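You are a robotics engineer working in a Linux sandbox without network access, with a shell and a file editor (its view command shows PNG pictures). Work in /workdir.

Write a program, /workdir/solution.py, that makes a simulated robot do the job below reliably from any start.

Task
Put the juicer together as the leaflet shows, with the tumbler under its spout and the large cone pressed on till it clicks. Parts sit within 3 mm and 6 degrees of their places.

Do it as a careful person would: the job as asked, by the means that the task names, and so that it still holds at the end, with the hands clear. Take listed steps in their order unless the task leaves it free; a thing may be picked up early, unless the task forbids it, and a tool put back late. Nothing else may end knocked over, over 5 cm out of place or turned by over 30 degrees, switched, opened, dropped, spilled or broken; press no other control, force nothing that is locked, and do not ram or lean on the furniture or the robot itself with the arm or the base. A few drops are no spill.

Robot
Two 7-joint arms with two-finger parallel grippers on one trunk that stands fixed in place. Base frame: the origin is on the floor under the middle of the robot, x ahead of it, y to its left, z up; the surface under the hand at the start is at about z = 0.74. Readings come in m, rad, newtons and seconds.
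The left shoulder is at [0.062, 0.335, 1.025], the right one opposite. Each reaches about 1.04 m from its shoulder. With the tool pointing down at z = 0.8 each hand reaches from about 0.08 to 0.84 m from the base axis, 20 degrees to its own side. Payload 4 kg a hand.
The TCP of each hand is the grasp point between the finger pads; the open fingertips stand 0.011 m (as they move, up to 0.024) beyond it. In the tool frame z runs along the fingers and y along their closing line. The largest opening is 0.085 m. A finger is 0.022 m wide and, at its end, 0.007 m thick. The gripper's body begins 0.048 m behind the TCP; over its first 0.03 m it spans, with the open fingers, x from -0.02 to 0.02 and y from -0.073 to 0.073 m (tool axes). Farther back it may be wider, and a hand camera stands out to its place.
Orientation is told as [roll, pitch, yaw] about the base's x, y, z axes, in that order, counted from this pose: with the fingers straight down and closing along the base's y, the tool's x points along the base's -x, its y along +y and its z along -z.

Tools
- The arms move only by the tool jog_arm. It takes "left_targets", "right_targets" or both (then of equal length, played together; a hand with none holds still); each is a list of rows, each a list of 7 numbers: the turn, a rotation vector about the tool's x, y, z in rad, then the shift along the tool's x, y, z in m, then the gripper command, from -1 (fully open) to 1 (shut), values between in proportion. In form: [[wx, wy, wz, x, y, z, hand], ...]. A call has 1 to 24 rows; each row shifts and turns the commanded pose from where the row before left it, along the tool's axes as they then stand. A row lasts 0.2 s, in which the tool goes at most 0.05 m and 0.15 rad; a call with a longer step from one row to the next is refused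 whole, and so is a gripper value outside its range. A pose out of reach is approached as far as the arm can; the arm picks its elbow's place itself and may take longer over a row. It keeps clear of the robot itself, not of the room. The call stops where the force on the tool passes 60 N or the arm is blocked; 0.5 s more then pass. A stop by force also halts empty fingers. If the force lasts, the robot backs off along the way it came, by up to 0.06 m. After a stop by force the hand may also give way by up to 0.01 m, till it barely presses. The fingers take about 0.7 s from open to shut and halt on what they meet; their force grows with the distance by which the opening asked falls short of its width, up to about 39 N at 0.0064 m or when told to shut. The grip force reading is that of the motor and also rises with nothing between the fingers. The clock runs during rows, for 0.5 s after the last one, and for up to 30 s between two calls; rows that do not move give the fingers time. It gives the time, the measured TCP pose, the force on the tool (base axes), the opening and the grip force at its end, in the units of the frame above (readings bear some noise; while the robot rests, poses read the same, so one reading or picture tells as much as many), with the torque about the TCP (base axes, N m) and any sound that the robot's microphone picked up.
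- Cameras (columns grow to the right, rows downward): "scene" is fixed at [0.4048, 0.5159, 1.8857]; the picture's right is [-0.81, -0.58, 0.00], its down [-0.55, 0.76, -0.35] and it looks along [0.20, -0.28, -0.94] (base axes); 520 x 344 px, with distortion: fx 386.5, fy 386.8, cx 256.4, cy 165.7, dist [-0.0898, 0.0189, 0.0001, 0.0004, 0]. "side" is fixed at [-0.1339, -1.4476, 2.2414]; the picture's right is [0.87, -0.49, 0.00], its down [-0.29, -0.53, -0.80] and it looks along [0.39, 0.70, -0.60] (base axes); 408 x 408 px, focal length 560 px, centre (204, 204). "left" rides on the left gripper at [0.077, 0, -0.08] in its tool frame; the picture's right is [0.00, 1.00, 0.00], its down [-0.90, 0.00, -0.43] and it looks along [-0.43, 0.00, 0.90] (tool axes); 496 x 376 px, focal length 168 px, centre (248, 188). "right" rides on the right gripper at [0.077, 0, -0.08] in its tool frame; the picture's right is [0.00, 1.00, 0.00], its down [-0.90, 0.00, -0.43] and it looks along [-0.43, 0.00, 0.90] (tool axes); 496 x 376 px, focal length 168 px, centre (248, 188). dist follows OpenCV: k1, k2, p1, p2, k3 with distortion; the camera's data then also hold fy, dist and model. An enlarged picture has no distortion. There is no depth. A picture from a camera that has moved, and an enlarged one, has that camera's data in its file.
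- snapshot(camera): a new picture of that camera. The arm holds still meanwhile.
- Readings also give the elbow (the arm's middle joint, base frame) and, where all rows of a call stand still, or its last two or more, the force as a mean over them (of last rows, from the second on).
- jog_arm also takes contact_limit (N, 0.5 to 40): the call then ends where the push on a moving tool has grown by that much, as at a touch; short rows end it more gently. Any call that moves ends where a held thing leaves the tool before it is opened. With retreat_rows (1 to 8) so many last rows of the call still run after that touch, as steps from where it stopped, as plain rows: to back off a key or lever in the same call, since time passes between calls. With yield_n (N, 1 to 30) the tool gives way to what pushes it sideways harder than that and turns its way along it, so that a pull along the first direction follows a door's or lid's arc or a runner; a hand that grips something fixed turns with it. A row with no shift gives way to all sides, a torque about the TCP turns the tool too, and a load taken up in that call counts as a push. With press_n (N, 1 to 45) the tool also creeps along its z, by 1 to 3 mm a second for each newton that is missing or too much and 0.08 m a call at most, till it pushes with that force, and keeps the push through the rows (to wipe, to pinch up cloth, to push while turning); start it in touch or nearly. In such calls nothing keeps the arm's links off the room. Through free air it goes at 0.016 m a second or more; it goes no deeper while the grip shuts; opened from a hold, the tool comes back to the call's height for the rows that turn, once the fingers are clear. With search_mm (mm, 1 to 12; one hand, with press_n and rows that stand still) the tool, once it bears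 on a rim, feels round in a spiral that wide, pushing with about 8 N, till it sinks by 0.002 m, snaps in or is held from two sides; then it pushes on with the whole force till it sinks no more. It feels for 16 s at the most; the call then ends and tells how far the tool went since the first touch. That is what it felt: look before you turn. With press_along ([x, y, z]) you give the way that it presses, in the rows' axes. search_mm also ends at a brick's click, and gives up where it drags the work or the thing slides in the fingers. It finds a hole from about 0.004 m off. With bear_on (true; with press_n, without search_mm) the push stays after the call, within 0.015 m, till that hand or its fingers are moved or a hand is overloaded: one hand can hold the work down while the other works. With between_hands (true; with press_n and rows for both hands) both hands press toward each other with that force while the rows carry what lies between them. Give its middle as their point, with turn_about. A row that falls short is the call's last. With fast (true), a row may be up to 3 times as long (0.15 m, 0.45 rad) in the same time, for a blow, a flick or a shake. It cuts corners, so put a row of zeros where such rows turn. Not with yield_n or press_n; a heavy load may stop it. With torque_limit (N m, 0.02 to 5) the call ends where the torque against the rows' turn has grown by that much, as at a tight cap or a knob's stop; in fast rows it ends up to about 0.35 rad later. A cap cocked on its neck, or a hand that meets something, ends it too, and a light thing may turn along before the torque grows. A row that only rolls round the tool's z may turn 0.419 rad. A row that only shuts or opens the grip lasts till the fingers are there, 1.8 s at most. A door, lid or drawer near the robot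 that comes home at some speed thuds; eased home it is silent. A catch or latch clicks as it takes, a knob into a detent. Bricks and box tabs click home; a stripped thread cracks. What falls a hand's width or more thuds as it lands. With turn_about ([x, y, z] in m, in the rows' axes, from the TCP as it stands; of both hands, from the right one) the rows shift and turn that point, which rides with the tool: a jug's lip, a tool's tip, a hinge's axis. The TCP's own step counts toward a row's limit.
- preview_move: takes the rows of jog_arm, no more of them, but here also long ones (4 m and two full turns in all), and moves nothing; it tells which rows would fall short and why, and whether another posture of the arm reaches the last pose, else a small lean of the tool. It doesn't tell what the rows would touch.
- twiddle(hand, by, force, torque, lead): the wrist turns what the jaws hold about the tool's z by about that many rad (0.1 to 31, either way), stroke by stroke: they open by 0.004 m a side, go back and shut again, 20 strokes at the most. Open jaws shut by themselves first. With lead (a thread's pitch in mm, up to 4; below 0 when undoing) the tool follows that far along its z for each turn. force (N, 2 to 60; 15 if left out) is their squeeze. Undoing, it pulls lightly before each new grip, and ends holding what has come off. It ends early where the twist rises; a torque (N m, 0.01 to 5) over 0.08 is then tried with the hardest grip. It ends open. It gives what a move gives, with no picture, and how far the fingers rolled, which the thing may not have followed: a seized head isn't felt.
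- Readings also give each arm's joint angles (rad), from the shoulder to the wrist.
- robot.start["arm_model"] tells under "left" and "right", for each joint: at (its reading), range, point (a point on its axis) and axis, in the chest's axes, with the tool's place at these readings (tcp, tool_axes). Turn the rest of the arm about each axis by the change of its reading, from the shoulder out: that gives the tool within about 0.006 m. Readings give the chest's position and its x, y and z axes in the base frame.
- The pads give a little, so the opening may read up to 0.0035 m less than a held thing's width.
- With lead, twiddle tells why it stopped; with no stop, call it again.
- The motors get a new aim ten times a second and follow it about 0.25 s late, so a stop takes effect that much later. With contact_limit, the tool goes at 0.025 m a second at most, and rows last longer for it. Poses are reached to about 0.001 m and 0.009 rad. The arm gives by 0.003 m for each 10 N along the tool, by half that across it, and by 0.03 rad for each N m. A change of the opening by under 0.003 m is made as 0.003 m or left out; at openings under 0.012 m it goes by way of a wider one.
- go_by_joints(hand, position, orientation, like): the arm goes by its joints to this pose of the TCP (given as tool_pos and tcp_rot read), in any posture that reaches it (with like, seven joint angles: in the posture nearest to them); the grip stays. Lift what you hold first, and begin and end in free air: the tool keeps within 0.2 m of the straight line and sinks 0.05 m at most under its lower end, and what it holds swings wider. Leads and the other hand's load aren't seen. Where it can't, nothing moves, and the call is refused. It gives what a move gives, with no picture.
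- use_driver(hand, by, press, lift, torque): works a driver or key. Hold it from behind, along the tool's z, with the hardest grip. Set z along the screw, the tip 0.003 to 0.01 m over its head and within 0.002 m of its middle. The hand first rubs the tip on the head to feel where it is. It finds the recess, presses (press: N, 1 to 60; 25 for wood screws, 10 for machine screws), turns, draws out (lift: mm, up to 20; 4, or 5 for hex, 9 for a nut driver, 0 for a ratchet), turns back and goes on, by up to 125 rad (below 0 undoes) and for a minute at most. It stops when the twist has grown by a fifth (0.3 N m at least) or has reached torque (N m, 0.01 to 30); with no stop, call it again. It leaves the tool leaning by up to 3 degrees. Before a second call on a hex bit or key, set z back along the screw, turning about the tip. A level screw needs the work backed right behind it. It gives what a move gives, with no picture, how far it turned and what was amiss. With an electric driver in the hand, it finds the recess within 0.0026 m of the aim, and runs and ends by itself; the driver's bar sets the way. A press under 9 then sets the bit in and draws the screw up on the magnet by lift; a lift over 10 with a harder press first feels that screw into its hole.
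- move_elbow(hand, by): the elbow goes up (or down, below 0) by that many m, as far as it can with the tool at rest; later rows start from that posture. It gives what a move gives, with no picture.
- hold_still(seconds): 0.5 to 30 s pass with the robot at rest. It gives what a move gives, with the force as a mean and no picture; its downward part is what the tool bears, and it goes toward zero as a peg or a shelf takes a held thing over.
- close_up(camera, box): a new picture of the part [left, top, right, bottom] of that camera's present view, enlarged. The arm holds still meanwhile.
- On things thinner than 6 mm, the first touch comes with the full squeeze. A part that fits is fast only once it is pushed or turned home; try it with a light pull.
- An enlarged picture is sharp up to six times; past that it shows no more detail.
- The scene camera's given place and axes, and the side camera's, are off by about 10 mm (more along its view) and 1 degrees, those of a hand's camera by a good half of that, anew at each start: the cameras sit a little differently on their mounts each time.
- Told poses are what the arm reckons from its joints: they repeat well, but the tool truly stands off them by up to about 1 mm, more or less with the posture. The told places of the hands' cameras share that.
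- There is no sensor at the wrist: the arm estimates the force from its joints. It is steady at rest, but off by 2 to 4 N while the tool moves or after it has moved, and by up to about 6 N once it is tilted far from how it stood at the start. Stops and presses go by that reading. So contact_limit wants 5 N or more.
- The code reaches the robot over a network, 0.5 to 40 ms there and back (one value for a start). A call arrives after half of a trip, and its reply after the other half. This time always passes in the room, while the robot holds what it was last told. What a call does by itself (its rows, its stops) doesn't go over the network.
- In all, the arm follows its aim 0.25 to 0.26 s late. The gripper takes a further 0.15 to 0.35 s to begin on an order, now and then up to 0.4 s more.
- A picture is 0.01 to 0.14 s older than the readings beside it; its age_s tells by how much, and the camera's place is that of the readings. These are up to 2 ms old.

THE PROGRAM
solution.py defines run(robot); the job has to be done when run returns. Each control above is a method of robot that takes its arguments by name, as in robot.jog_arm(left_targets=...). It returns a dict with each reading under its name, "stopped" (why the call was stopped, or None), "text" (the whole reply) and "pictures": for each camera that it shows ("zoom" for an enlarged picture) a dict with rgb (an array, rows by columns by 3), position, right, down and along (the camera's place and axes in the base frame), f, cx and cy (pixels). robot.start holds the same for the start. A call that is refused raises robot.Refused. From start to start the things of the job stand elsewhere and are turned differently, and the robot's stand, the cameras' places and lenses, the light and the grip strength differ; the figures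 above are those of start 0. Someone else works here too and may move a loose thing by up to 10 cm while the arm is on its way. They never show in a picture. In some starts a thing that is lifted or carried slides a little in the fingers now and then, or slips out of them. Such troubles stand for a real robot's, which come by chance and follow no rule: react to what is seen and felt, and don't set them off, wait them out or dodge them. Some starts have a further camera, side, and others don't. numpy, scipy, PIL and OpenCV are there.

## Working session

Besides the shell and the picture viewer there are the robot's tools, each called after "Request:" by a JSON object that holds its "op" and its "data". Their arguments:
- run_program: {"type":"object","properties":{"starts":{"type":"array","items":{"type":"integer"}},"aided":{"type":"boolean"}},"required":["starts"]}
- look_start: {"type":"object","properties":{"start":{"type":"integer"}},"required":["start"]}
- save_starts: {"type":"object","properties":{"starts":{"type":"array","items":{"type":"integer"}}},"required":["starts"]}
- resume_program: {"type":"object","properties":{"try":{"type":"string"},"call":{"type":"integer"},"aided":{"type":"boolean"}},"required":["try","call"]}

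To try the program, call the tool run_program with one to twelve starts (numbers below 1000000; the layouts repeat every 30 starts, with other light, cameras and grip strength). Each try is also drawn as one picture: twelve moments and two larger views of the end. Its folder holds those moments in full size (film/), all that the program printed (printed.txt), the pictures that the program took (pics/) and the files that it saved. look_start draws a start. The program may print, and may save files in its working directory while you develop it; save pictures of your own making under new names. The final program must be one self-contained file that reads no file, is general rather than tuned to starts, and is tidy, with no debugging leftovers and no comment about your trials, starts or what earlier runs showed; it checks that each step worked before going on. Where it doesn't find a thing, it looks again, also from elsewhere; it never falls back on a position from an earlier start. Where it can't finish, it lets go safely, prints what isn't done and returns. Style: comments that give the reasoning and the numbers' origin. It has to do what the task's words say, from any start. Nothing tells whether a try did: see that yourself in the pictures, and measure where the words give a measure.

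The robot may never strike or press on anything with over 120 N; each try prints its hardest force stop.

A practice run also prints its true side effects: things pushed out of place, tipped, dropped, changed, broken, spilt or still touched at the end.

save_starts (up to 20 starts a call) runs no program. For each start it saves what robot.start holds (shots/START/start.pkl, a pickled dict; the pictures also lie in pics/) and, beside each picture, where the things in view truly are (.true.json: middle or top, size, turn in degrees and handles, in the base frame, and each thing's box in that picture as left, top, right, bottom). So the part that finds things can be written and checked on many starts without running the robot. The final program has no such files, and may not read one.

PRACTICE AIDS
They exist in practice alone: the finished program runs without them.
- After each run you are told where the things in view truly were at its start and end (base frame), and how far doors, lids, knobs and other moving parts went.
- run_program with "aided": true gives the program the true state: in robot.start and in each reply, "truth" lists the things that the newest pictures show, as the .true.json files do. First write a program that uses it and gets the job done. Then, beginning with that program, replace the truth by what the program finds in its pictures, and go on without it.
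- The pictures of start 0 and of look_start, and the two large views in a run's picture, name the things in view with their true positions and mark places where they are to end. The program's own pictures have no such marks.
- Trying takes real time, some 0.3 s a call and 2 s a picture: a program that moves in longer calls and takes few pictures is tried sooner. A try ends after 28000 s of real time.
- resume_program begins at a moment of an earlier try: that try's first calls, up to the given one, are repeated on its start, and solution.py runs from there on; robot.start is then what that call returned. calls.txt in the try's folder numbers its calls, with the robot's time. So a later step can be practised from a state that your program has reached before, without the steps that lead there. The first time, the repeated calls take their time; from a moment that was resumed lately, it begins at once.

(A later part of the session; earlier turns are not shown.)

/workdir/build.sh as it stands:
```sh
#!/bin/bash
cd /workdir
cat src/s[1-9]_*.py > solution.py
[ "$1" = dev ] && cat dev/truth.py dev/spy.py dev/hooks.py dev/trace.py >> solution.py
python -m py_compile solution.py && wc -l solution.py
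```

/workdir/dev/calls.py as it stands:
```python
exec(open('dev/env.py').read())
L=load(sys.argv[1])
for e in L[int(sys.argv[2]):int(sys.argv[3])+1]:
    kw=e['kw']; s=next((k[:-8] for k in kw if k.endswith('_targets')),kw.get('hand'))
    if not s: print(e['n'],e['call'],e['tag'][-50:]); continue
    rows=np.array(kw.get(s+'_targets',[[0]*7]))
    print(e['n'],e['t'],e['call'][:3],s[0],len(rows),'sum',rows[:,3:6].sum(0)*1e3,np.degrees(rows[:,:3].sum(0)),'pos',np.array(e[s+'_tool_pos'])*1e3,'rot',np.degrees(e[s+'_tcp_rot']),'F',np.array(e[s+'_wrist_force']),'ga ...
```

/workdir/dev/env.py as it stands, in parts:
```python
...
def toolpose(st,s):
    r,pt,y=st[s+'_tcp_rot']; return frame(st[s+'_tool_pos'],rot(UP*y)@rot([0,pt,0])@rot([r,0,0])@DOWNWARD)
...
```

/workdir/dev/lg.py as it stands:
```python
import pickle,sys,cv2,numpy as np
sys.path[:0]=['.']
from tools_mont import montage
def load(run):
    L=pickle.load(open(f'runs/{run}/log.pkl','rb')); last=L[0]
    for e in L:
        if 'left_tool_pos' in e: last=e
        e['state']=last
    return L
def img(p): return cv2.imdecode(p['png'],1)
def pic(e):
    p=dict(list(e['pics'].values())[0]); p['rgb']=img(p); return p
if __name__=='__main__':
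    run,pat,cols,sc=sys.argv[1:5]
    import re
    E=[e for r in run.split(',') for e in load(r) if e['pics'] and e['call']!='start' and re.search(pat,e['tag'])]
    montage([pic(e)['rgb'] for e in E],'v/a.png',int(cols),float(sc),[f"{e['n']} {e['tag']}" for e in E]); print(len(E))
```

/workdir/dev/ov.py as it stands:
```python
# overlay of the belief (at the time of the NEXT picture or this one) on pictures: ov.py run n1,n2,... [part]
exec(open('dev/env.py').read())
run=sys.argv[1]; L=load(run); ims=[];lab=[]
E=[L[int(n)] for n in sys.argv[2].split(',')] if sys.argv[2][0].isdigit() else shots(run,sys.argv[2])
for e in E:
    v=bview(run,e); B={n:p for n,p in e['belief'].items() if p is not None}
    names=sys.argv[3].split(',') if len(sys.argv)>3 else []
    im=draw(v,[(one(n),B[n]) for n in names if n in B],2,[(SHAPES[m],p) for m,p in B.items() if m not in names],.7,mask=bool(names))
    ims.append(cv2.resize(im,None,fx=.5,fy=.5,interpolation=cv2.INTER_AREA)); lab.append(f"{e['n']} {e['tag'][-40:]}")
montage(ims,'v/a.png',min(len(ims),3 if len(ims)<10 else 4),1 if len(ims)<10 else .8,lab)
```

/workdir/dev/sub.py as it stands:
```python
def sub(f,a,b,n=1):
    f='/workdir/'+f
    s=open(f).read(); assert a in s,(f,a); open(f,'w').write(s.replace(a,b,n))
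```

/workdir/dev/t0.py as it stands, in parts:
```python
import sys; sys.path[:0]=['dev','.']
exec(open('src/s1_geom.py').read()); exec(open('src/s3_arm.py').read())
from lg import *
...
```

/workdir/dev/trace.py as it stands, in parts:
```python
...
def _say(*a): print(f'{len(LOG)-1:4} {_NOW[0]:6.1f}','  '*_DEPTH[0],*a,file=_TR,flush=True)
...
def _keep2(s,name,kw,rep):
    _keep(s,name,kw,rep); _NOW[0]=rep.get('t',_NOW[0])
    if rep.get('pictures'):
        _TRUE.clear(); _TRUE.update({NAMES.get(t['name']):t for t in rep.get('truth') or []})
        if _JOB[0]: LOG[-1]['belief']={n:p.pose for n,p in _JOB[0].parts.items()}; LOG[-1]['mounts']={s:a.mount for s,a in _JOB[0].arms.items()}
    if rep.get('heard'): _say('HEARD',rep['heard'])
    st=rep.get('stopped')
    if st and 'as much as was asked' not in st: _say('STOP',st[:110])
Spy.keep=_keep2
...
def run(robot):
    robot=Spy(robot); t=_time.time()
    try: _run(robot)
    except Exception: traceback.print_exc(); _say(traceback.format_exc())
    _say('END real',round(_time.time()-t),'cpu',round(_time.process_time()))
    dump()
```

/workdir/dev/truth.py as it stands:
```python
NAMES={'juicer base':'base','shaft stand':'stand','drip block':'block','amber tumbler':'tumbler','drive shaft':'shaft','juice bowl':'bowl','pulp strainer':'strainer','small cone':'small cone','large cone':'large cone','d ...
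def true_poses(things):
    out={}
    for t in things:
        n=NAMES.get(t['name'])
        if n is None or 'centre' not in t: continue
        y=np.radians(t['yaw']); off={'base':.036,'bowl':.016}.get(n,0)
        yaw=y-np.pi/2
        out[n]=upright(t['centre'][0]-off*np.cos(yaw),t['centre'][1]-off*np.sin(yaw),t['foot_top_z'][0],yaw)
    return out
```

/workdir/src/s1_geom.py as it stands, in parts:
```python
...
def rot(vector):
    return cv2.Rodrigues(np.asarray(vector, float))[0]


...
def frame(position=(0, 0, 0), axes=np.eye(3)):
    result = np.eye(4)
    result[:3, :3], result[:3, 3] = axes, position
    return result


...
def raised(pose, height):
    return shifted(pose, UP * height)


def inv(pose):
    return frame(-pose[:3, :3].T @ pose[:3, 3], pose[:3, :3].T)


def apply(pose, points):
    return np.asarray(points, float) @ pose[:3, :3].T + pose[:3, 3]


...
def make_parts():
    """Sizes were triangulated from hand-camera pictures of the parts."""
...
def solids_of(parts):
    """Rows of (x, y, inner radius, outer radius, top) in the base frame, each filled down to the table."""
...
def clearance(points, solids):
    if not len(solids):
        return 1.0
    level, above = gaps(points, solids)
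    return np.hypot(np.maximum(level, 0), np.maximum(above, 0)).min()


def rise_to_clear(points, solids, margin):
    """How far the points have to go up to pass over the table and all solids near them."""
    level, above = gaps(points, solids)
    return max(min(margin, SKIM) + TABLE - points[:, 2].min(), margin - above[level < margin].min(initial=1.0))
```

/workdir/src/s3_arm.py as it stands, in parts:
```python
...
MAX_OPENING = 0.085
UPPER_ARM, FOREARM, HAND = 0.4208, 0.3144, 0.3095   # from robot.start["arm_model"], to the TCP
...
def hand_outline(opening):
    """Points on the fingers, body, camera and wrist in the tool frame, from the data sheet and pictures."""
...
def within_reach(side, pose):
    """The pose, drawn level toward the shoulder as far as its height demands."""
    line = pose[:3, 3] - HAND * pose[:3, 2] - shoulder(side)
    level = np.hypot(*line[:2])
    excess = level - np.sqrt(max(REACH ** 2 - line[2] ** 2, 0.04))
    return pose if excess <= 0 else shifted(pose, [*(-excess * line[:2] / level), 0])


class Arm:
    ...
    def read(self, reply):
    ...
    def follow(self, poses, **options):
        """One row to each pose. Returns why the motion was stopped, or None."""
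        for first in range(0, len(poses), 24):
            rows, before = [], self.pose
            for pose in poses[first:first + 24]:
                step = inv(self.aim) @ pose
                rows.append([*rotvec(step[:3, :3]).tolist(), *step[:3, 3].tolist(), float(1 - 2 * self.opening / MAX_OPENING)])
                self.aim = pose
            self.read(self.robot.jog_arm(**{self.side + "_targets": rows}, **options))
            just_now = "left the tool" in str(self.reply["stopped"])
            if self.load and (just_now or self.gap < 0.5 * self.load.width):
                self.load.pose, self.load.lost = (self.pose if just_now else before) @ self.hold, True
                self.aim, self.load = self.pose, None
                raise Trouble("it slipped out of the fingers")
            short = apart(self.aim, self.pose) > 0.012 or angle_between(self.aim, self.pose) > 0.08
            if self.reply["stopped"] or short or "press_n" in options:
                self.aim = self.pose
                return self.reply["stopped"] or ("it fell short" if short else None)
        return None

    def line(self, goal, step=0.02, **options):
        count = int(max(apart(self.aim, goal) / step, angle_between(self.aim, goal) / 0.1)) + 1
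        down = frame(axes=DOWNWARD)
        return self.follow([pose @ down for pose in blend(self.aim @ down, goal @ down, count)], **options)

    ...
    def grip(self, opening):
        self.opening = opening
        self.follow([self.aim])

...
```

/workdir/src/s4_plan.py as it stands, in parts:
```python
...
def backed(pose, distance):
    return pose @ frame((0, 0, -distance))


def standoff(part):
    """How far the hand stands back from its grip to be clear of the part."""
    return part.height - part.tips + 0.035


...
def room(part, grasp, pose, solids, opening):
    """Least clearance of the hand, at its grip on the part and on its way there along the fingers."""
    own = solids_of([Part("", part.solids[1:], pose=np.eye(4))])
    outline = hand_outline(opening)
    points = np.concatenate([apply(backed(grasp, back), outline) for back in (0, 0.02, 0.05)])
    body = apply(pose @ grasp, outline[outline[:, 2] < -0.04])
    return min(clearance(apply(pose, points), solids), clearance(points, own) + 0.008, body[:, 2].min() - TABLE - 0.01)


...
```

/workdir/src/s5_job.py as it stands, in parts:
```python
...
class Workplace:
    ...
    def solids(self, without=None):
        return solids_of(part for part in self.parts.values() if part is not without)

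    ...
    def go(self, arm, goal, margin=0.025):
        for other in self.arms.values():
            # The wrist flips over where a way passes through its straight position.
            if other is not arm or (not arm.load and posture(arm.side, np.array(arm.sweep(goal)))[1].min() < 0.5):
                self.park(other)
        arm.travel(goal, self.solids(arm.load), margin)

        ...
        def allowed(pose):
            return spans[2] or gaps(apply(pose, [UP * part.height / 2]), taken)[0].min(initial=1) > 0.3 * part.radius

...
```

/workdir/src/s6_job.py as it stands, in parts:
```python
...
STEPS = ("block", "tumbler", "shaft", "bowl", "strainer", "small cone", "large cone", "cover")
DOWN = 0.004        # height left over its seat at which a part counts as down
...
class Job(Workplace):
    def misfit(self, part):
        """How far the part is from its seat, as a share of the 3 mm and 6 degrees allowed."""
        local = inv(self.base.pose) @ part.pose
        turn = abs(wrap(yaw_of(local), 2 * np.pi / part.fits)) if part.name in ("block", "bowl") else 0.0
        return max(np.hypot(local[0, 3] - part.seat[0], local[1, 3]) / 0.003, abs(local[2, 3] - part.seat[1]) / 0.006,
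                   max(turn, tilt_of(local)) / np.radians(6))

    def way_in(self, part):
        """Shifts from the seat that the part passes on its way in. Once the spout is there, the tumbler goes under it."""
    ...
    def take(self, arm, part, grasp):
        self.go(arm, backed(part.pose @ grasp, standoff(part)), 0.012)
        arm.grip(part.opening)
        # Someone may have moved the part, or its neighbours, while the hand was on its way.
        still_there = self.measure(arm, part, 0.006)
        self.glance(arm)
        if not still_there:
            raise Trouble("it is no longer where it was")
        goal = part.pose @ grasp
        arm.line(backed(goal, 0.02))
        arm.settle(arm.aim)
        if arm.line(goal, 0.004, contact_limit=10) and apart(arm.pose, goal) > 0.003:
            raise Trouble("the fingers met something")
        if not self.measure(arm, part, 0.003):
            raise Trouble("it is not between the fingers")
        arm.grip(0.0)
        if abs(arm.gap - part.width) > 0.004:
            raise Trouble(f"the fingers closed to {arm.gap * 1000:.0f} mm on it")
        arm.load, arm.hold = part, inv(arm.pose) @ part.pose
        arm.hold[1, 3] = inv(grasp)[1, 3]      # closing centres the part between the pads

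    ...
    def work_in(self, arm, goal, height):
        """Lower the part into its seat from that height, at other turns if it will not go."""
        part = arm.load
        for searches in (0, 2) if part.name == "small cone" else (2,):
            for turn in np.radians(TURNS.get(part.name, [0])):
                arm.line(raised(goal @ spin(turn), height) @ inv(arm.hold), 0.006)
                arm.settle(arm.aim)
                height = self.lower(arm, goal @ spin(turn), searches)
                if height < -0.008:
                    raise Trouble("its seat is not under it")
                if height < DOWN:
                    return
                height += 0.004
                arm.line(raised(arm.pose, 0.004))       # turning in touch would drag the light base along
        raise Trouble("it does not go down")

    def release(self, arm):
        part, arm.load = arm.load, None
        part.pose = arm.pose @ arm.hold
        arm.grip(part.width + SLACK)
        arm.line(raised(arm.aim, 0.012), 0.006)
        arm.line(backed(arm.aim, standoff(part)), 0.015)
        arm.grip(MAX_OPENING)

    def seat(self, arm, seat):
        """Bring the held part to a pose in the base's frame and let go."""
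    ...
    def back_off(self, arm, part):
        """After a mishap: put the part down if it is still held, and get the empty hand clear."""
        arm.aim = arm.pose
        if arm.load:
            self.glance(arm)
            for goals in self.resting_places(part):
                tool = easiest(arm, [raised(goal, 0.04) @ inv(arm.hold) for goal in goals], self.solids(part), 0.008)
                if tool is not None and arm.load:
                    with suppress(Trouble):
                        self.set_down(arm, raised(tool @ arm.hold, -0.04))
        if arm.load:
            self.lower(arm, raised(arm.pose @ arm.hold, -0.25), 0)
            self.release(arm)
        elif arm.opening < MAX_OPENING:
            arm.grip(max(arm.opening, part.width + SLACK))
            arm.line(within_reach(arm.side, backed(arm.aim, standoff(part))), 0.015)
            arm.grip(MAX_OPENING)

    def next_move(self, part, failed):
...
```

Request:
{"op": "run_program", "data": {"starts": [7,1], "aided": true}}

```text
start 7: the program ran to its end; ended at 944 s after 596 calls; force stops 0; side effects: none; picture: runs/017_start7/film.png
truly, at the start (base frame, m): juicer base middle [0.635, 0.012, 0.8], turned -89.0 degrees; drip block middle [0.488, -0.141, 0.748], turned 83.0 degrees; amber tumbler middle [0.377, -0.208, 0.774], turned -152.0 degrees; drive shaft middle [0.537, -0.219, 0.777], turned -102.0 degrees; juice bowl middle [0.657, 0.223, 0.764], turned -98.0 degrees; pulp strainer middle [0.863, -0.103, 0.76], turned -83.0 degrees; small cone middle [0.79, 0.035, 0.764], turned -79.0 degrees; dust cover middle [0.616, 0.426, 0.78], turned -128.0 degrees; large cone middle [0.643, -0.292, 0.771], turned -40.0 degrees; shaft stand middle [0.537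, -0.219, 0.749], turned -102.0 degrees
truly, at the end (base frame, m): juicer base middle [0.613, -0.001, 0.8], turned -85.0 degrees; drip block middle [0.54, -0.007, 0.762], turned 95.0 degrees; amber tumbler middle [0.54, -0.007, 0.804], turned -133.0 degrees; drive shaft middle [0.649, 0.002, 0.878], turned -83.0 degrees; juice bowl middle [0.633, 0.0, 0.869], turned -84.0 degrees; pulp strainer middle [0.65, 0.001, 0.89], turned -62.0 degrees; small cone middle [0.65, 0.002, 0.9], turned -21.0 degrees; dust cover middle [0.65, 0.001, 0.936], turned -153.0 degrees; large cone middle [0.65, 0.002, 0.907], turned -56.0 degrees; shaft stand middle [0.537, -0.219, 0.749], turned -102.0 degrees
small cone: the left arm did not arrive: it fell short; looking again
small cone: the left arm did not arrive: it fell short; looking again
small cone: it is not between the fingers; looking again

start 1: the program ran to its end; ended at 542 s after 370 calls; force stops 0; side effects: none; picture: runs/017_start1/film.png
truly, at the start (base frame, m): juicer base middle [0.677, -0.091, 0.8], turned -91.0 degrees; drip block middle [0.446, 0.046, 0.748], turned -11.0 degrees; amber tumbler middle [0.447, -0.048, 0.774], turned -117.0 degrees; drive shaft middle [0.497, -0.259, 0.777], turned -96.0 degrees; juice bowl middle [0.738, 0.116, 0.764], turned 73.0 degrees; pulp strainer middle [0.881, -0.283, 0.76], turned -82.0 degrees; small cone middle [0.475, 0.165, 0.764], turned 135.0 degrees; dust cover middle [0.611, 0.326, 0.78], turned 20.0 degrees; large cone middle [0.63, -0.37, 0.771], turned -132.0 degrees; shaft stand middle [0.497, -0.259, 0.749], turned -96.0 degrees
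truly, at the end (base frame, m): juicer base middle [0.677, -0.091, 0.8], turned -91.0 degrees; drip block middle [0.603, -0.09, 0.762], turned 89.0 degrees; amber tumbler middle [0.604, -0.09, 0.804], turned -132.0 degrees; drive shaft middle [0.713, -0.091, 0.878], turned -31.0 degrees; juice bowl middle [0.697, -0.091, 0.869], turned -90.0 degrees; pulp strainer middle [0.713, -0.091, 0.89], turned -68.0 degrees; small cone middle [0.713, -0.091, 0.9], turned 149.0 degrees; dust cover middle [0.713, -0.09, 0.936], turned -71.0 degrees; large cone middle [0.713, -0.091, 0.907], turned -150.0 degrees; shaft stand middle [0.497, -0.259, 0.749], turned -96.0 degrees
```

```bash
cd /workdir && mkdir -p dev/src_017 && cp src/*.py dev/src_017/ && python dev/sum.py 017 30 | cut -c1-170; awk '/attend ======== small/,/attend ======== large/' runs/017_start7/trace.txt | sed 's/   */ /g' | cut -c1-150 | head -90
```

```text
## 017_start1 370  541.5  END real 889 cpu 60
   40 pick_out small cone False 0.20 z0 tilt 0.0/0 err [-64.1 45.7 0.0] yaw 15.0
   74 pick_out small cone False 0.04 z0 tilt 0.0/0 err [-64.1 45.7 0.0] yaw 15.0
   93 pick_out small cone True 0.68 z0 tilt 0.0/0 err [-0.8 0.3 0.0] yaw 15.0
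   130 [bowl] plan_relay left cost 0.2 lean 10 goal [700.0 130.0 740.0] tilt 0
   144 [bowl] set_down
## 017_start7 596  943.5  END real 1541 cpu 110
   110 [tumbler] misfit 0.81 TRUE rel [108.3 0.7 30.0] yaw -48 tilt 0
   153 confirm2 shaft 0.43 tilt 0.0/0 err [-1.2 1.5 0.0] yaw 0.4
   187 confirm2 shaft 0.73 tilt 1.8/0 err [-1.1 -0.4 -2.7] yaw 0.7
   187 [shaft] misfit 0.79 TRUE rel [ -0.2 -0.8 105.0] yaw -1 tilt 0
   194 measure1 shaft 0.55 tilt 1.8/0 err [-1.4 -1.7 -2.7] yaw 0.7
   201 measure1 shaft 0.59 tilt 1.8/0 err [-2.2 -1.7 -2.7] yaw 0.7
   204 check_hold1 shaft 0.30 tilt 1.8/0 err [-0.1 -0.6 -2.2] yaw -0.3
   206 check_hold1 shaft 0.36 tilt 0.5/2 err [ 0.3 -0.9 -2.6] yaw 0.2
   213 [shaft] STOP stopped in row 3 (right hand): it sank and bears again, or is held from two sides; the commande
   308 [small cone] TROUBLE in take the left arm did not arrive: it fell short
   309 [small cone] TROUBLE in confirm the left arm did not arrive: it fell short
   321 measure1 small cone 0.59 tilt 0.0/0 err [-1.9 4.2 0.0] yaw 24.7
   328 measure1 small cone 0.34 tilt 0.0/0 err [-0.8 2.3 0.0] yaw 24.7
   328 [small cone] TROUBLE in take it is not between the fingers
   355 check_hold1 small cone 0.63 tilt 0.1/0 err [-0.8 1.0 -3.0] yaw 24.8
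   357 check_hold1 small cone 0.63 tilt 0.1/0 err [-0.5 0.5 -2.8] yaw 24.6
   385 [small cone] misfit 0.67 TRUE rel [ -1.1 0.2 136.0] yaw 57 tilt 0
   387 confirm1 large cone 0.02 tilt 0.0/0 err [61.1 -3.7 0.0]
   392 confirm2 large cone 0.03 tilt 0.0/0 err [57.7 -4.7 0.0]
   394 confirm3 large cone 0.02 tilt 0.0/0 err [60.9 -5.8 0.0]
   394 [large cone] look_round [ 642.1 -291.6 740.0] 0.2
   402 pick_out large cone True 0.64 z0 tilt 0.0/0 err [ 0.1 -0.0 0.0]
   495 check_hold1 cover 0.67 tilt 3.7/0 err [ 0.7 1.1 -4.6]
   497 check_hold1 cover 0.68 tilt 0.3/3 err [ 0.9 1.0 -4.2]
   503 [cover] lower -3.6 F [ 1.3 -0.5 0.2]
   513 confirm2 cover 0.75 tilt 0.8/0 err [ 1.2 0.4 -3.4]
   513 [cover] misfit 0.98 TRUE rel [ -1.0 1.2 156.0] yaw -69 tilt 0
   516 measure1 cover 0.64 tilt 0.8/0 err [ 0.5 0.7 -3.4]
   521 measure1 cover 0.66 tilt 0.8/0 err [ 0.5 0.3 -3.4]
   524 check_hold1 cover 0.59 tilt 0.8/0 err [-0.4 1.6 -3.1]
   ... 5 more
 298 450.3 attend ======== small cone
 298 450.3 examine small cone
 301 459.5 fit confirm1 small cone 0.62 tilt 0.0/0 err [-1.5 0.5 0.0] yaw 24.1 moved [-0.1 1.2 0.0]
 301 459.5 misfit 47.88 
 301 459.5 examine base
 303 463.3 fit confirm1 base 0.64 tilt 0.0/0 err [-0.5 1.1 0.0] yaw -0.9 moved [-0.6 1.4 0.0]
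 305 467.1 fit confirm2 base 0.59 tilt 0.0/0 err [-0.2 0.6 0.0] yaw -1.4 moved [-0.3 0.6 0.0]
 307 470.7 fit confirm3 base 0.52 tilt 0.0/0 err [-0.5 1.9 0.0] yaw -0.2 moved [-0.6 2.6 0.0]
 307 470.7 take left lean 25/25
 308 475.4 TROUBLE in take the left arm did not arrive: it fell short
 308 475.4 examine base
 309 478.7 TROUBLE in confirm the left arm did not arrive: it fell short
 309 478.7 examine base
 311 479.6 fit confirm1 base 0.59 tilt 0.0/0 err [-0.9 0.6 0.0] yaw -0.6 moved [-0.4 -1.6 0.0]
 313 483.6 fit confirm2 base 0.63 tilt 0.0/0 err [-0.3 0.6 0.0] yaw -0.6 moved [ 0.2 -1.6 0.0]
 315 487.2 fit confirm3 base 0.52 tilt 0.0/0 err [-0.2 0.8 0.0] yaw -0.6 moved [ 0.3 -1.4 0.0]
 315 487.2 examine small cone
 317 491.9 fit confirm1 small cone 0.58 tilt 0.0/0 err [-1.4 1.0 0.0] yaw 24.7 moved [0.1 0.5 0.0]
 317 491.9 misfit 47.97 
 317 491.9 take left lean -30/-30
 321 500.1 fit measure1 small cone 0.59 tilt 0.0/0 err [-1.9 4.2 0.0] yaw 24.7 moved [-0.6 3.1 0.0]
 328 505.0 fit measure1 small cone 0.34 tilt 0.0/0 err [-0.8 2.3 0.0] yaw 24.7 moved [ 1.2 -1.9 0.0]
 328 505.0 TROUBLE in take it is not between the fingers
 331 508.6 examine base
 334 517.3 fit confirm1 base 0.63 tilt 0.0/0 err [-1.1 0.6 0.0] yaw -0.6 moved [-0.9 -0.2 0.0]
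 336 521.1 fit confirm2 base 0.60 tilt 0.0/0 err [-0.6 0.6 0.0] yaw -0.6 moved [-0.4 -0.2 0.0]
 338 524.7 fit confirm3 base 0.54 tilt 0.0/0 err [-0.5 1.5 0.0] yaw -0.0 moved [-0.3 1.0 0.0]
 338 524.7 examine small cone
 340 529.4 fit confirm1 small cone 0.67 tilt 0.0/0 err [-1.2 0.0 0.0] yaw 24.4 moved [ 0.7 -4.2 0.0]
 340 529.4 misfit 47.96 
 340 529.4 take left lean 30/30
 343 533.4 fit measure1 small cone 0.75 tilt 0.0/0 err [-1.1 0.0 0.0] yaw 24.4 moved [0.1 0.0 0.0]
 350 538.6 fit measure1 small cone 0.54 tilt 0.0/0 err [-1.0 -0.4 0.0] yaw 24.4 moved [ 0.2 -0.4 0.0]
 351 540.6 take gap 41.2
 353 541.5 fit check_hold1 small cone 0.59 tilt 0.0/0 err [-0.9 -1.0 -0.0] yaw 24.4 moved [-0.1 -0.5 0.0]
 353 541.5 seat 
 355 545.7 fit check_hold1 small cone 0.63 tilt 0.1/0 err [-0.8 1.0 -3.0] yaw 24.8 moved [-0.4 0.5 -3.4]
 357 546.8 fit check_hold1 small cone 0.63 tilt 0.1/0 err [-0.5 0.5 -2.8] yaw 24.6 moved [ 0.0 -0.0 0.0]
 358 546.8 work_in TRUE rel [ -0.3 -1.8 189.0] yaw 35 tilt 0
 361 551.3 lower 29.6 F [ 2.0 -1.7 0.2] 
 367 556.8 lower 29.3 F [ 3.1 -1.5 0.3] 
 373 564.5 lower -2.9 F [ 1.8 -1.5 0.3] 
 373 564.5 work_in [ 0.7 -0.1 -2.9]
 378 569.8 examine small cone
 380 571.1 fit sight_juicer1 base 0.56 tilt 0.0/0 err [-0.8 2.1 -0.0] yaw 0.1 moved [-0.3 0.7 0.0]
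 381 571.1 fit confirm1 small cone 0.68 tilt 0.0/0 err [-1.0 0.5 -0.0] yaw 24.3 moved [ 0.7 -1.1 0.0]
 383 576.0 fit confirm2 small cone 0.71 tilt 0.2/0 err [-0.9 0.6 -1.4] yaw 24.1 moved [ 0.8 -1.0 -1.4]
 385 581.2 fit confirm3 small cone 0.59 tilt 0.5/0 err [-0.8 0.7 -1.3] yaw 24.3 moved [ 1.0 -0.8 -1.3]
 385 581.2 misfit 0.67 TRUE rel [ -1.1 0.2 136.0] yaw 57 tilt 0
 385 581.2 attend ======== large cone
```

```bash
cd /workdir && python dev/calls.py 017_start7 302 311 j | cut -c1-290; sed -n 1,14p runs/017_start7/trace.txt | cut -c1-150; python dev/ov.py 017_start7 303,305,307,187,328,495 "base,block,tumbler,shaft,bowl,strainer,small cone,cover"
```

```text
302 463.3 jog l 14 sum [142.7 227.0 -69.3] [ -7.6 -26.4  65.8] pos [587.0  28.3 947.0] rot [-13.5  17.6  54.8] F [ 1.8 -1.3 -0.7] gap 0.0853 {}   [-0.2  0.9 -1.1  1.3  0.6  1.1  1.3]
303 close_up /attend:small cone/examine:base/confirm:base
304 467.1 jog l 15 sum [74.0 11.2 14.1] [ 20.6 -29.1 -84.5] pos [588.5 -56.9 940.0] rot [-21.4   5.9 144.0] F [1.4 0.0 0.2] gap 0.0853 {}   [ 0.7  0.9 -0.4  0.9  0.7  1.4 -0.4]
305 close_up /attend:small cone/examine:base/confirm:base
306 470.7 jog l 13 sum [  -5.1 -105.7    2.1] [-26.7  -0.0 -74.0] pos [588.2  52.7 939.3] rot [  22.0    5.7 -143.9] F [ 1.7 -0.5 -0.7] gap 0.0853 {}   [ 0.2  0.6 -0.4  1.6  0.2  0.7 -1.2]
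307 close_up /attend:small cone/examine:base/confirm:base
308 475.4 jog l 17 sum [114.2 -44.0 132.9] [-5.7 -1.4 88.5] pos [769.5  69.4 864.4] rot [  2.6  25.9 125.9] F [ 6.2  2.4 26.9] gap 0.0856 {}   [-0.0  1.2 -0.8  0.8  0.5  1.0  0.5]
309 478.7 jog l 13 sum [ 61.2 180.4 -82.0] [-11.1  -1.0  65.8] pos [580.1  25.1 916.4] rot [-13.3  15.3  55.3] F [ 2.0 -0.5  1.3] gap 0.0853 {}   [-0.2  1.0 -1.1  1.3  0.7  1.1  1.2]
310 479.6 jog l 2 sum [  0.3  -8.6 -29.6] [-0.3  2.4 -0.5] pos [586.7  30.1 946.9] rot [-13.2  17.7  55.3] F [ 2.1 -0.6  0.1] gap 0.0853 {}   [-0.2  1.0 -1.2  1.3  0.6  1.1  1.3]
311 close_up /attend:small cone/examine:base/confirm:base
   0    0.0  unwind left
   1    7.9  unwind right
   9   22.4  survey left
  23   37.8  survey right
  29   43.3  pick_out base True 0.67 z0 tilt 0.0/0 err [0.1 1.3 0.0] yaw -0.5
  29   43.3  pick_out cover True 0.78 z0 tilt 0.0/0 err [-0.1  1.6  0.0]
  29   43.3  pick_out bowl True 0.66 z0 tilt 0.0/0 err [-0.2  1.7  0.0] yaw 0.8
  29   43.3  pick_out strainer True 0.62 z0 tilt 0.0/0 err [-1.0 -0.5  0.0]
  29   43.3  pick_out tumbler True 0.50 z0 tilt 0.0/0 err [-0.2  0.5  0.0]
  29   43.3  pick_out large cone True 0.67 z0 tilt 0.0/0 err [-0.9  0.4  0.0]
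  29   43.3  pick_out small cone True 0.40 z0 tilt 0.0/0 err [-1.4 -0.7  0.0] yaw -11.0
  29   43.3  pick_out stand True 0.69 z0 tilt 0.0/0 err [-0.1  0.9  0.0]
  29   43.3  pick_out block True 0.42 z0 tilt 0.0/0 err [ 4.4 -0.6  0.0] yaw -87.5
  29   43.3  attend ======== base
```

View /workdir/v/a.png

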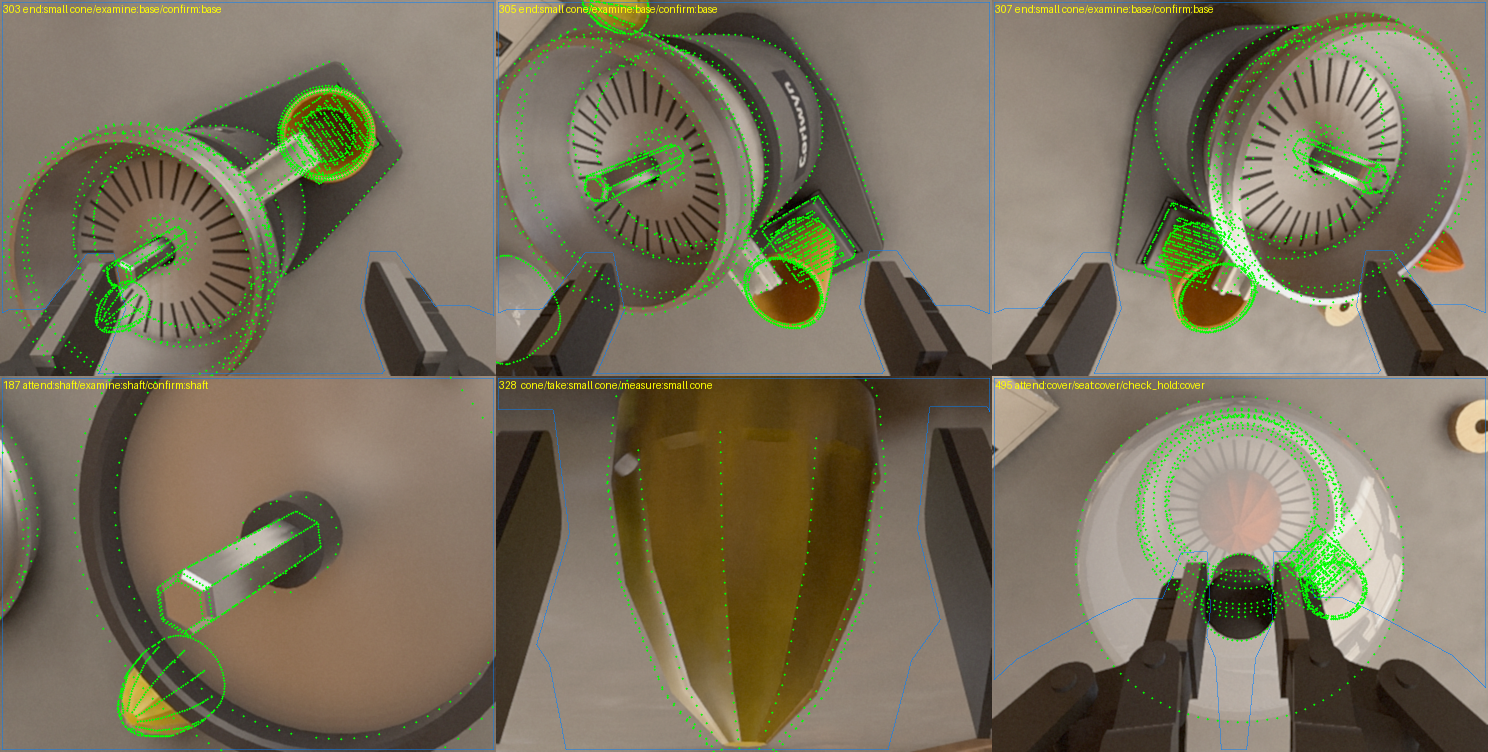

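```bash
cd /workdir && cat > /tmp/t.py <<'E'
exec(open('dev/env.py').read())
L=load('017_start7'); e=L[308]; print([k for k in e]); print(e.get('text','')[:1500])
L2=load('016_start1'); print(L2[132].get('text','')[:600])
T=toolpose(e,'left'); B=L[307]['belief']; P=make_parts()
for n in P: P[n].pose=B[n]
pts=apply(T,hand_outline(.085))
for n in P: print(n, round(clearance(pts,solids_of([P[n]]))*1e3,1),end='; ')
print(e['left_elbow'], apply(T,[0,0,-HAND])*1e3, apply(T,[.077,0,-.08])*1e3, B['base'][:3,3]*1e3)
print(e['right_tool_pos'], e['right_elbow'])
E
python /tmp/t.py; ls runs/017_start7 runs/017_start7/film
```

```text
['stopped', 'text', 't', 'left_tool_pos', 'left_tcp_rot', 'left_wrist_force', 'left_moment', 'left_finger_gap', 'left_gripper_force', 'left_joint angles', 'left_elbow', 'right_tool_pos', 'right_tcp_rot', 'right_wrist_force', 'right_moment', 'right_finger_gap', 'right_gripper_force', 'right_joint angles', 'right_elbow', "left joints allow a turn about the tool's z of", 'chest position', 'chest axes', 'truth', 'pics', 'call', 'kw', 'tag', 'n', 'state']
t: 475.4
left_tool_pos: [0.7695, 0.0694, 0.8644]
left_tcp_rot: [0.046, 0.452, 2.197]
left_wrist_force: [6.2, 2.4, 26.9]
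left_moment: [-0.48, 2.71, -0.22]
left_finger_gap: 0.0856
left_gripper_force: 0.1
left_joint angles: [-0.047, 1.161, -0.846, 0.846, 0.525, 0.99, 0.49]
left_elbow: [0.4429, 0.3561, 1.1969]
right_tool_pos: [0.4783, -0.5002, 1.078]
right_tcp_rot: [-0.002, -0.002, 2.765]
right_wrist_force: [-0.2, -0.4, -0.6]
right_moment: [0.23, -0.17, -0.21]
right_finger_gap: 0.0853
right_gripper_force: 0.1
right_joint angles: [-0.691, 0.379, -0.459, 1.326, 0.162, 1.477, -0.133]
right_elbow: [0.174, -0.4322, 1.417]
left joints allow a turn about the tool's z of: [2.793, -4.189]
chest position: [-0.0004, 0.0, 1.0248]
chest axes: [[1.0, 0.0, 0.0005], [0.0, 1.0, 0.0], [-0.0005, 0.0, 1.0]]
t: 240.3
left_tool_pos: [0.4792, 0.5002, 1.0791]
left_tcp_rot: [-0.002, 0.002, -2.777]
left_wrist_force: [-0.2, -1.7, -0.8]
left_moment: [0.32, 0.03, 0.04]
left_finger_gap: 0.0853
left_gripper_force: 0.1
left_joint angles: [-0.232, 0.337, 0.229, 1.346, -0.075, 1.464, 0.091]
left_elbow: [0.1951, 0.368, 1.4211]
right_tool_pos: [0.5855, -0.0306, 1.0795]
right_tcp_rot: [0.0, 0.199, 1.576]
right_wrist_force: [-1.3, -1.5, -1.0]
right_moment: [0.23, -0.09, -0.02]
right_finger_gap: 0.0853
right_gripper_force: 0.0
right_joint angles: [0.621, 0.963, 0.201, 0.222, 0.012, 2.063, -2.058]
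right_elbow: [0.34
base 19.2; stand 309.0; block 176.6; tumbler 148.3; shaft 59.3; bowl 0.4; strainer 0.0; small cone 73.2; large cone 311.0; cover 271.9; [0.4429, 0.3561, 1.1969] [ 701.9  187.2 1142.5] [792.6  43.7 969.9] [649.0   1.3 740.0]
[0.4783, -0.5002, 1.078] [0.174, -0.4322, 1.417]
runs/017_start7:
calls.txt
film
film.png
log.pkl
pics
printed.txt
solution.py
trace.txt

runs/017_start7/film:
00_0s.png
01_28s.png
02_98s.png
03_128s.png
04_166s.png
05_209s.png
06_303s.png
07_377s.png
08_475s.png
09_593s.png
10_815s.png
11_944s.png
```

```bash
cd /workdir && cat > /tmp/t.py <<'E'
exec(open('dev/env.py').read())
# replay the commanded pose under two hypotheses around a short call
def rows(e,s):
    T=np.eye(4)
    for r in e['kw'][s+'_targets']: T=T@frame(r[3:6],rot(r[:3]))
    return T
for run,n,s in (('016_start1',132,'right'),('017_start7',308,'left'),('016_start4',128,'right')):
    L=load(run); E=[e for e in L[n-3:n+6] if e['call']=='jog_arm' and s+'_targets' in e['kw']]
    for a,b in zip(E,E[1:]):
        print(run,b['n'],'measured - (prev measured+rows)',(toolpose(b,s)[:3,3]-(toolpose(a,s)@rows(b,s))[:3,3])*1e3,b['stopped'])
E
python /tmp/t.py
```

```text
016_start1 133 measured - (prev measured+rows) [-0.4  0.5 -0.0] None
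016_start1 135 measured - (prev measured+rows) [-1.3 -0.1 -1.3] None
016_start1 137 measured - (prev measured+rows) [ 1.9 -1.0 -0.3] None
017_start7 308 measured - (prev measured+rows) [ 3.3  0.8 23.1] None
017_start7 309 measured - (prev measured+rows) [ -5.7  -5.6 -29.8] None
017_start7 310 measured - (prev measured+rows) [ 0.9 -0.6  0.7] None
017_start7 312 measured - (prev measured+rows) [-0.0  0.1 -1.3] None
016_start4 129 measured - (prev measured+rows) [ 0.0 -0.8 -0.4] None
016_start4 131 measured - (prev measured+rows) [0.8 1.2 0.2] None
016_start4 133 measured - (prev measured+rows) [-1.1  0.2  0.4] None
```

```bash
cd /workdir && cat > /tmp/e.py <<'E'
exec(open('dev/sub.py').read())
sub('src/s3_arm.py','''            if self.reply["stopped"] or short or "press_n" in options:
''','''            if short and not (options or self.reply["stopped"]) and np.linalg.norm(self.force) > 12:
                self.line(self.pose)        # the commanded pose lies beyond an obstacle, and the arm would keep pressing
                return "it met something"
            if self.reply["stopped"] or short or "press_n" in options:
''')
sub('src/s4_plan.py','for back in (0, 0.02, 0.05)])','for back in np.linspace(0, standoff(part), 5)])')
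sub('src/s6_job.py','''        self.go(arm, backed(part.pose @ grasp, standoff(part)), 0.012)
        arm.grip(part.opening)
''','''        arm.grip(part.opening)
        self.go(arm, backed(part.pose @ grasp, standoff(part)), 0.012)
''')
sub('src/s6_job.py','''        arm.line(backed(arm.aim, standoff(part)), 0.015)
        arm.grip(MAX_OPENING)

''','''        self.withdraw(arm, part)

    def withdraw(self, arm, part):
        """Back along the fingers, and up till there is room to open them wide, out of the camera's sight."""
        pose = backed(arm.aim, standoff(part))
        rise = rise_to_clear(apply(pose, hand_outline(MAX_OPENING)), self.solids(), 0.005)
        for height in (0, rise) if rise > 0 else (0,):
            arm.line(within_reach(arm.side, raised(pose, height)), 0.015)
        arm.grip(MAX_OPENING)

''')
sub('src/s6_job.py','''            arm.line(within_reach(arm.side, backed(arm.aim, standoff(part))), 0.015)
            arm.grip(MAX_OPENING)
''','''            self.withdraw(arm, part)
''')
sub('src/s6_job.py','''        """How far the part is from its seat, as a share of the 3 mm and 6 degrees allowed."""
        local = inv(self.base.pose) @ part.pose
''','''        """How far the part is from its seat, as a share of the 3 mm and 6 degrees allowed.

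        Height is seen less well, but a part rests either on its seat or far above it. Those on the axis
        centre themselves once they are down. Twice the error of sight is put up with in both cases.
        """
        local, leeway = inv(self.base.pose) @ part.pose, 0.003 if part.seat[0] else 0.006
''')
sub('src/s6_job.py','local[1, 3]) / 0.003,','local[1, 3]) / leeway,')
sub('src/s6_job.py','''                if height < DOWN:
                    return
''','''                if height < np.clip(part.entry / 2, DOWN, 0.007):
                    return
''')
E
python /tmp/e.py && ./build.sh && cat dev/tplan.py && time python dev/tplan.py up 2>&1 | tail -24 | cut -c1-200
```

```text
1455 solution.py
import json,glob,time,pickle,sys,types
exec(open('solution.py').read().split('NAMES={')[0]); exec(open('dev/truth.py').read())
def lean(g): return round(np.degrees(np.arctan2(g[2,0],-g[2,2])))
def world(s):
    T=[]
    for f in glob.glob(f'shots/{s}/pics/*.true.json'): T+=json.load(open(f))['things']
    J=Job(types.SimpleNamespace(start=pickle.load(open(f'shots/{s}/start.pkl','rb'))))
    for n,p in true_poses(T).items(): J.parts[n].pose=p; J.parts[n].lost=False
    if J.stand.pose is None: J.stand.pose=raised(J.parts['shaft'].pose,-.004); J.stand.lost=False
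    return J
if __name__=='__main__':
  rng=np.random.default_rng(int(sys.argv[2]) if len(sys.argv)>2 else 0)
  for s in range(20):
    J=world(s); o=[];t0=time.time()
    pl=J.next_move(J.base,[])
    if pl: o.append(f'early {((pl.goal-J.base.pose)[:2,3]*1e3).round()} {pl.side} {lean(pl.grasp)}'); J.base.pose=pl.goal
    for n in STEPS:
        p=J.parts[n]; txt=n[:4]+':'
        if sys.argv[1]=='fall':
            if not p.topples: p.pose=seats(p,J.base)[0]; p.placed=True; continue
            while True:
                c=p.pose[:3,3]+rng.uniform(0,1)*(J.base.pose[:3,3]-p.pose[:3,3])+rng.normal(0,.03,3); c[2]=TABLE
                if gaps(c[None],J.solids(p)*[1,1,0,1,1])[0].min()>p.extent: break
            R=rests(p,p.topples); p.pose=shifted(R[rng.integers(len(R))],c)
        for k in range(5):
            pl=J.plan_to_seat(p,p.pose); done=pl is not None
            try: pl=pl or J.plan_relay(p,[])
            except Trouble: txt+=f'NONE({gaps(p.middle[None],J.solids(p))[0].min()*1e3:.0f},{np.degrees(tilt_of(p.pose)):.0f})'; break
            txt+=f"{pl.side[0]}{lean(pl.grasp)}/{pl.cost:.1f}"+('' if done else '>'); p.pose=pl.goal
            if done: break
        o.append(txt); p.pose=seats(p,J.base)[0]; p.placed=True
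    print(s,' '.join(o),round(time.time()-t0,1),flush=True)
0 bloc:l-5/1.6 tumb:l0/0.0 shaf:r20/0.9 bowl:l15/0.5 stra:r40/4.0 smal:l15/0.4 larg:l0/0.0 cove:l15/0.5 1.9
1 bloc:l15/0.8 tumb:r0/0.0 shaf:r15/0.4 bowl:l10/0.2>l30/2.3 stra:r30/2.2 smal:r15/0.4 larg:r15/0.5 cove:l30/1.6 1.7
2 bloc:r-10/0.5 tumb:r10/0.1 shaf:l15/0.4 bowl:l15/0.6 stra:l20/1.6 smal:l15/0.8 larg:r25/1.3 cove:l20/0.6 1.5
3 bloc:r15/0.7 tumb:l0/0.0 shaf:l10/0.2 bowl:l10/0.4 stra:r20/1.6 smal:l10/0.6 larg:r20/0.9 cove:l15/0.3 1.5
4 bloc:r-10/0.7 tumb:r0/0.0 shaf:r10/0.4 bowl:l15/0.6 stra:r10/1.2 smal:r10/0.3 larg:l15/0.4 cove:l20/0.6 2.2
5 bloc:l-10/0.5 tumb:l0/0.0 shaf:l15/0.4 bowl:l15/0.6 stra:l25/1.9 smal:l15/0.8 larg:r25/1.8 cove:l20/0.7 1.6
6 bloc:r15/0.7 tumb:r15/0.4 shaf:l20/0.7 bowl:l20/0.9 stra:r35/2.6 smal:l20/1.0 larg:l20/0.7 cove:l25/1.0 1.0
7 early [-15. -30.] left 10 bloc:l-10/0.5 tumb:l0/0.0 shaf:r10/0.3 bowl:l15/0.6 stra:r30/2.3 smal:l25/2.3 larg:r10/0.3 cove:l20/0.6 12.1
8 bloc:l15/1.0 tumb:l15/0.3 shaf:l15/0.3 bowl:l15/0.6 stra:r30/2.5 smal:l15/0.5 larg:r30/2.4 cove:l20/0.5 1.3
9 bloc:r15/0.6 tumb:l20/0.7 shaf:l10/0.2 bowl:l5/0.2 stra:r20/1.5 smal:l-5/0.3 larg:l5/0.1 cove:l10/0.1 1.7
10 bloc:r20/0.8 tumb:r10/0.1 shaf:l5/0.1 bowl:l10/0.3 stra:l25/1.9 smal:l10/0.4 larg:l10/0.2 cove:l15/0.3 1.9
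11 bloc:r15/0.5 tumb:l0/0.0 shaf:l10/0.2 bowl:l10/0.4 stra:l20/1.6 smal:l10/0.5 larg:l10/0.4 cove:l15/0.4 1.8
12 bloc:l0/0.1>r35/4.2 tumb:r0/0.0 shaf:r5/0.0 bowl:l10/0.3 stra:r0/1.1 smal:l0/0.0 larg:r-10/0.4 cove:l10/0.3 6.0
13 bloc:r15/0.7 tumb:r0/0.0 shaf:r5/0.1 bowl:l20/0.9 stra:r0/1.0 smal:r10/0.2 larg:r10/0.3 cove:l25/0.9 2.8
14 bloc:l-15/1.5 tumb:r15/0.3 shaf:l10/0.2 bowl:l10/0.4 stra:r30/2.4 smal:l10/0.4 larg:l10/0.2 cove:l15/0.4 1.3
15 bloc:r-10/0.6 tumb:r10/0.1 shaf:l15/0.3 bowl:l5/0.3 stra:r25/1.9 smal:l5/0.2 larg:l5/0.2 cove:l15/0.3 1.5
16 bloc:l-15/0.7 tumb:l0/0.0 shaf:l10/0.2 bowl:l10/0.4 stra:r10/1.2 smal:l10/0.4 larg:l15/0.4 cove:l15/0.4 2.2
17 bloc:l15/0.7 tumb:r0/0.0 shaf:r5/0.2 bowl:l25/1.5 stra:r0/1.1 smal:l30/3.7 larg:r10/0.3 cove:l30/1.5 2.8
18 bloc:r15/0.9 tumb:r10/0.1 shaf:l15/0.5 bowl:l15/0.7 stra:r25/2.0 smal:l15/0.7 larg:r25/1.5 cove:l20/0.7 1.6
19 bloc:r15/0.7 tumb:l0/0.0 shaf:l20/0.7 bowl:l20/1.0 stra:r25/2.2 smal:l20/1.0 larg:l25/1.4 cove:l25/1.1 1.2
real	0m50.159s
user	0m50.010s
sys	0m0.145s
```

```bash
cd /workdir && cat > /tmp/e.py <<'E'
exec(open('dev/sub.py').read())
sub('dev/trace.py',"""    _say('END real',round(_time.time()-t),'cpu',round(_time.process_time()))
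""","""    robot.snapshot(camera='scene'); bad=[]; worst=0
    for n,p in make_parts().items():
        if n not in STEPS: continue
        if n not in _TRUE or 'base' not in _TRUE: bad.append(n+'?'); continue
        T=true_poses([_TRUE[n],_TRUE['base']]); q=inv(T['base'])@T[n]; d=np.hypot(q[0,3]-p.seat[0],q[1,3])*1e3; worst=max(worst,d)
        if d>3 or abs(q[2,3]-p.seat[1]+.002*(n=='large cone'))>.0011 or _TRUE[n]['tilt']>3: bad.append(n)
    _say('END',bad or 'OK',f'{worst:.1f}','real',round(_time.time()-t),'cpu',round(_time.process_time()))
""")
sub('dev/trace.py',"""    st=rep.get('stopped')
""","""    if name=='jog_arm' and len(kw)==1 and 'click' not in TAG[0]:
        f=np.array(rep[next(iter(kw))[:-8]+'_wrist_force'])
        if np.linalg.norm(f)>12: _say('STOP? force',f,TAG[0][-40:])
    st=rep.get('stopped')
""")
E
python /tmp/e.py && ./build.sh dev
```

```text
1563 solution.py
```

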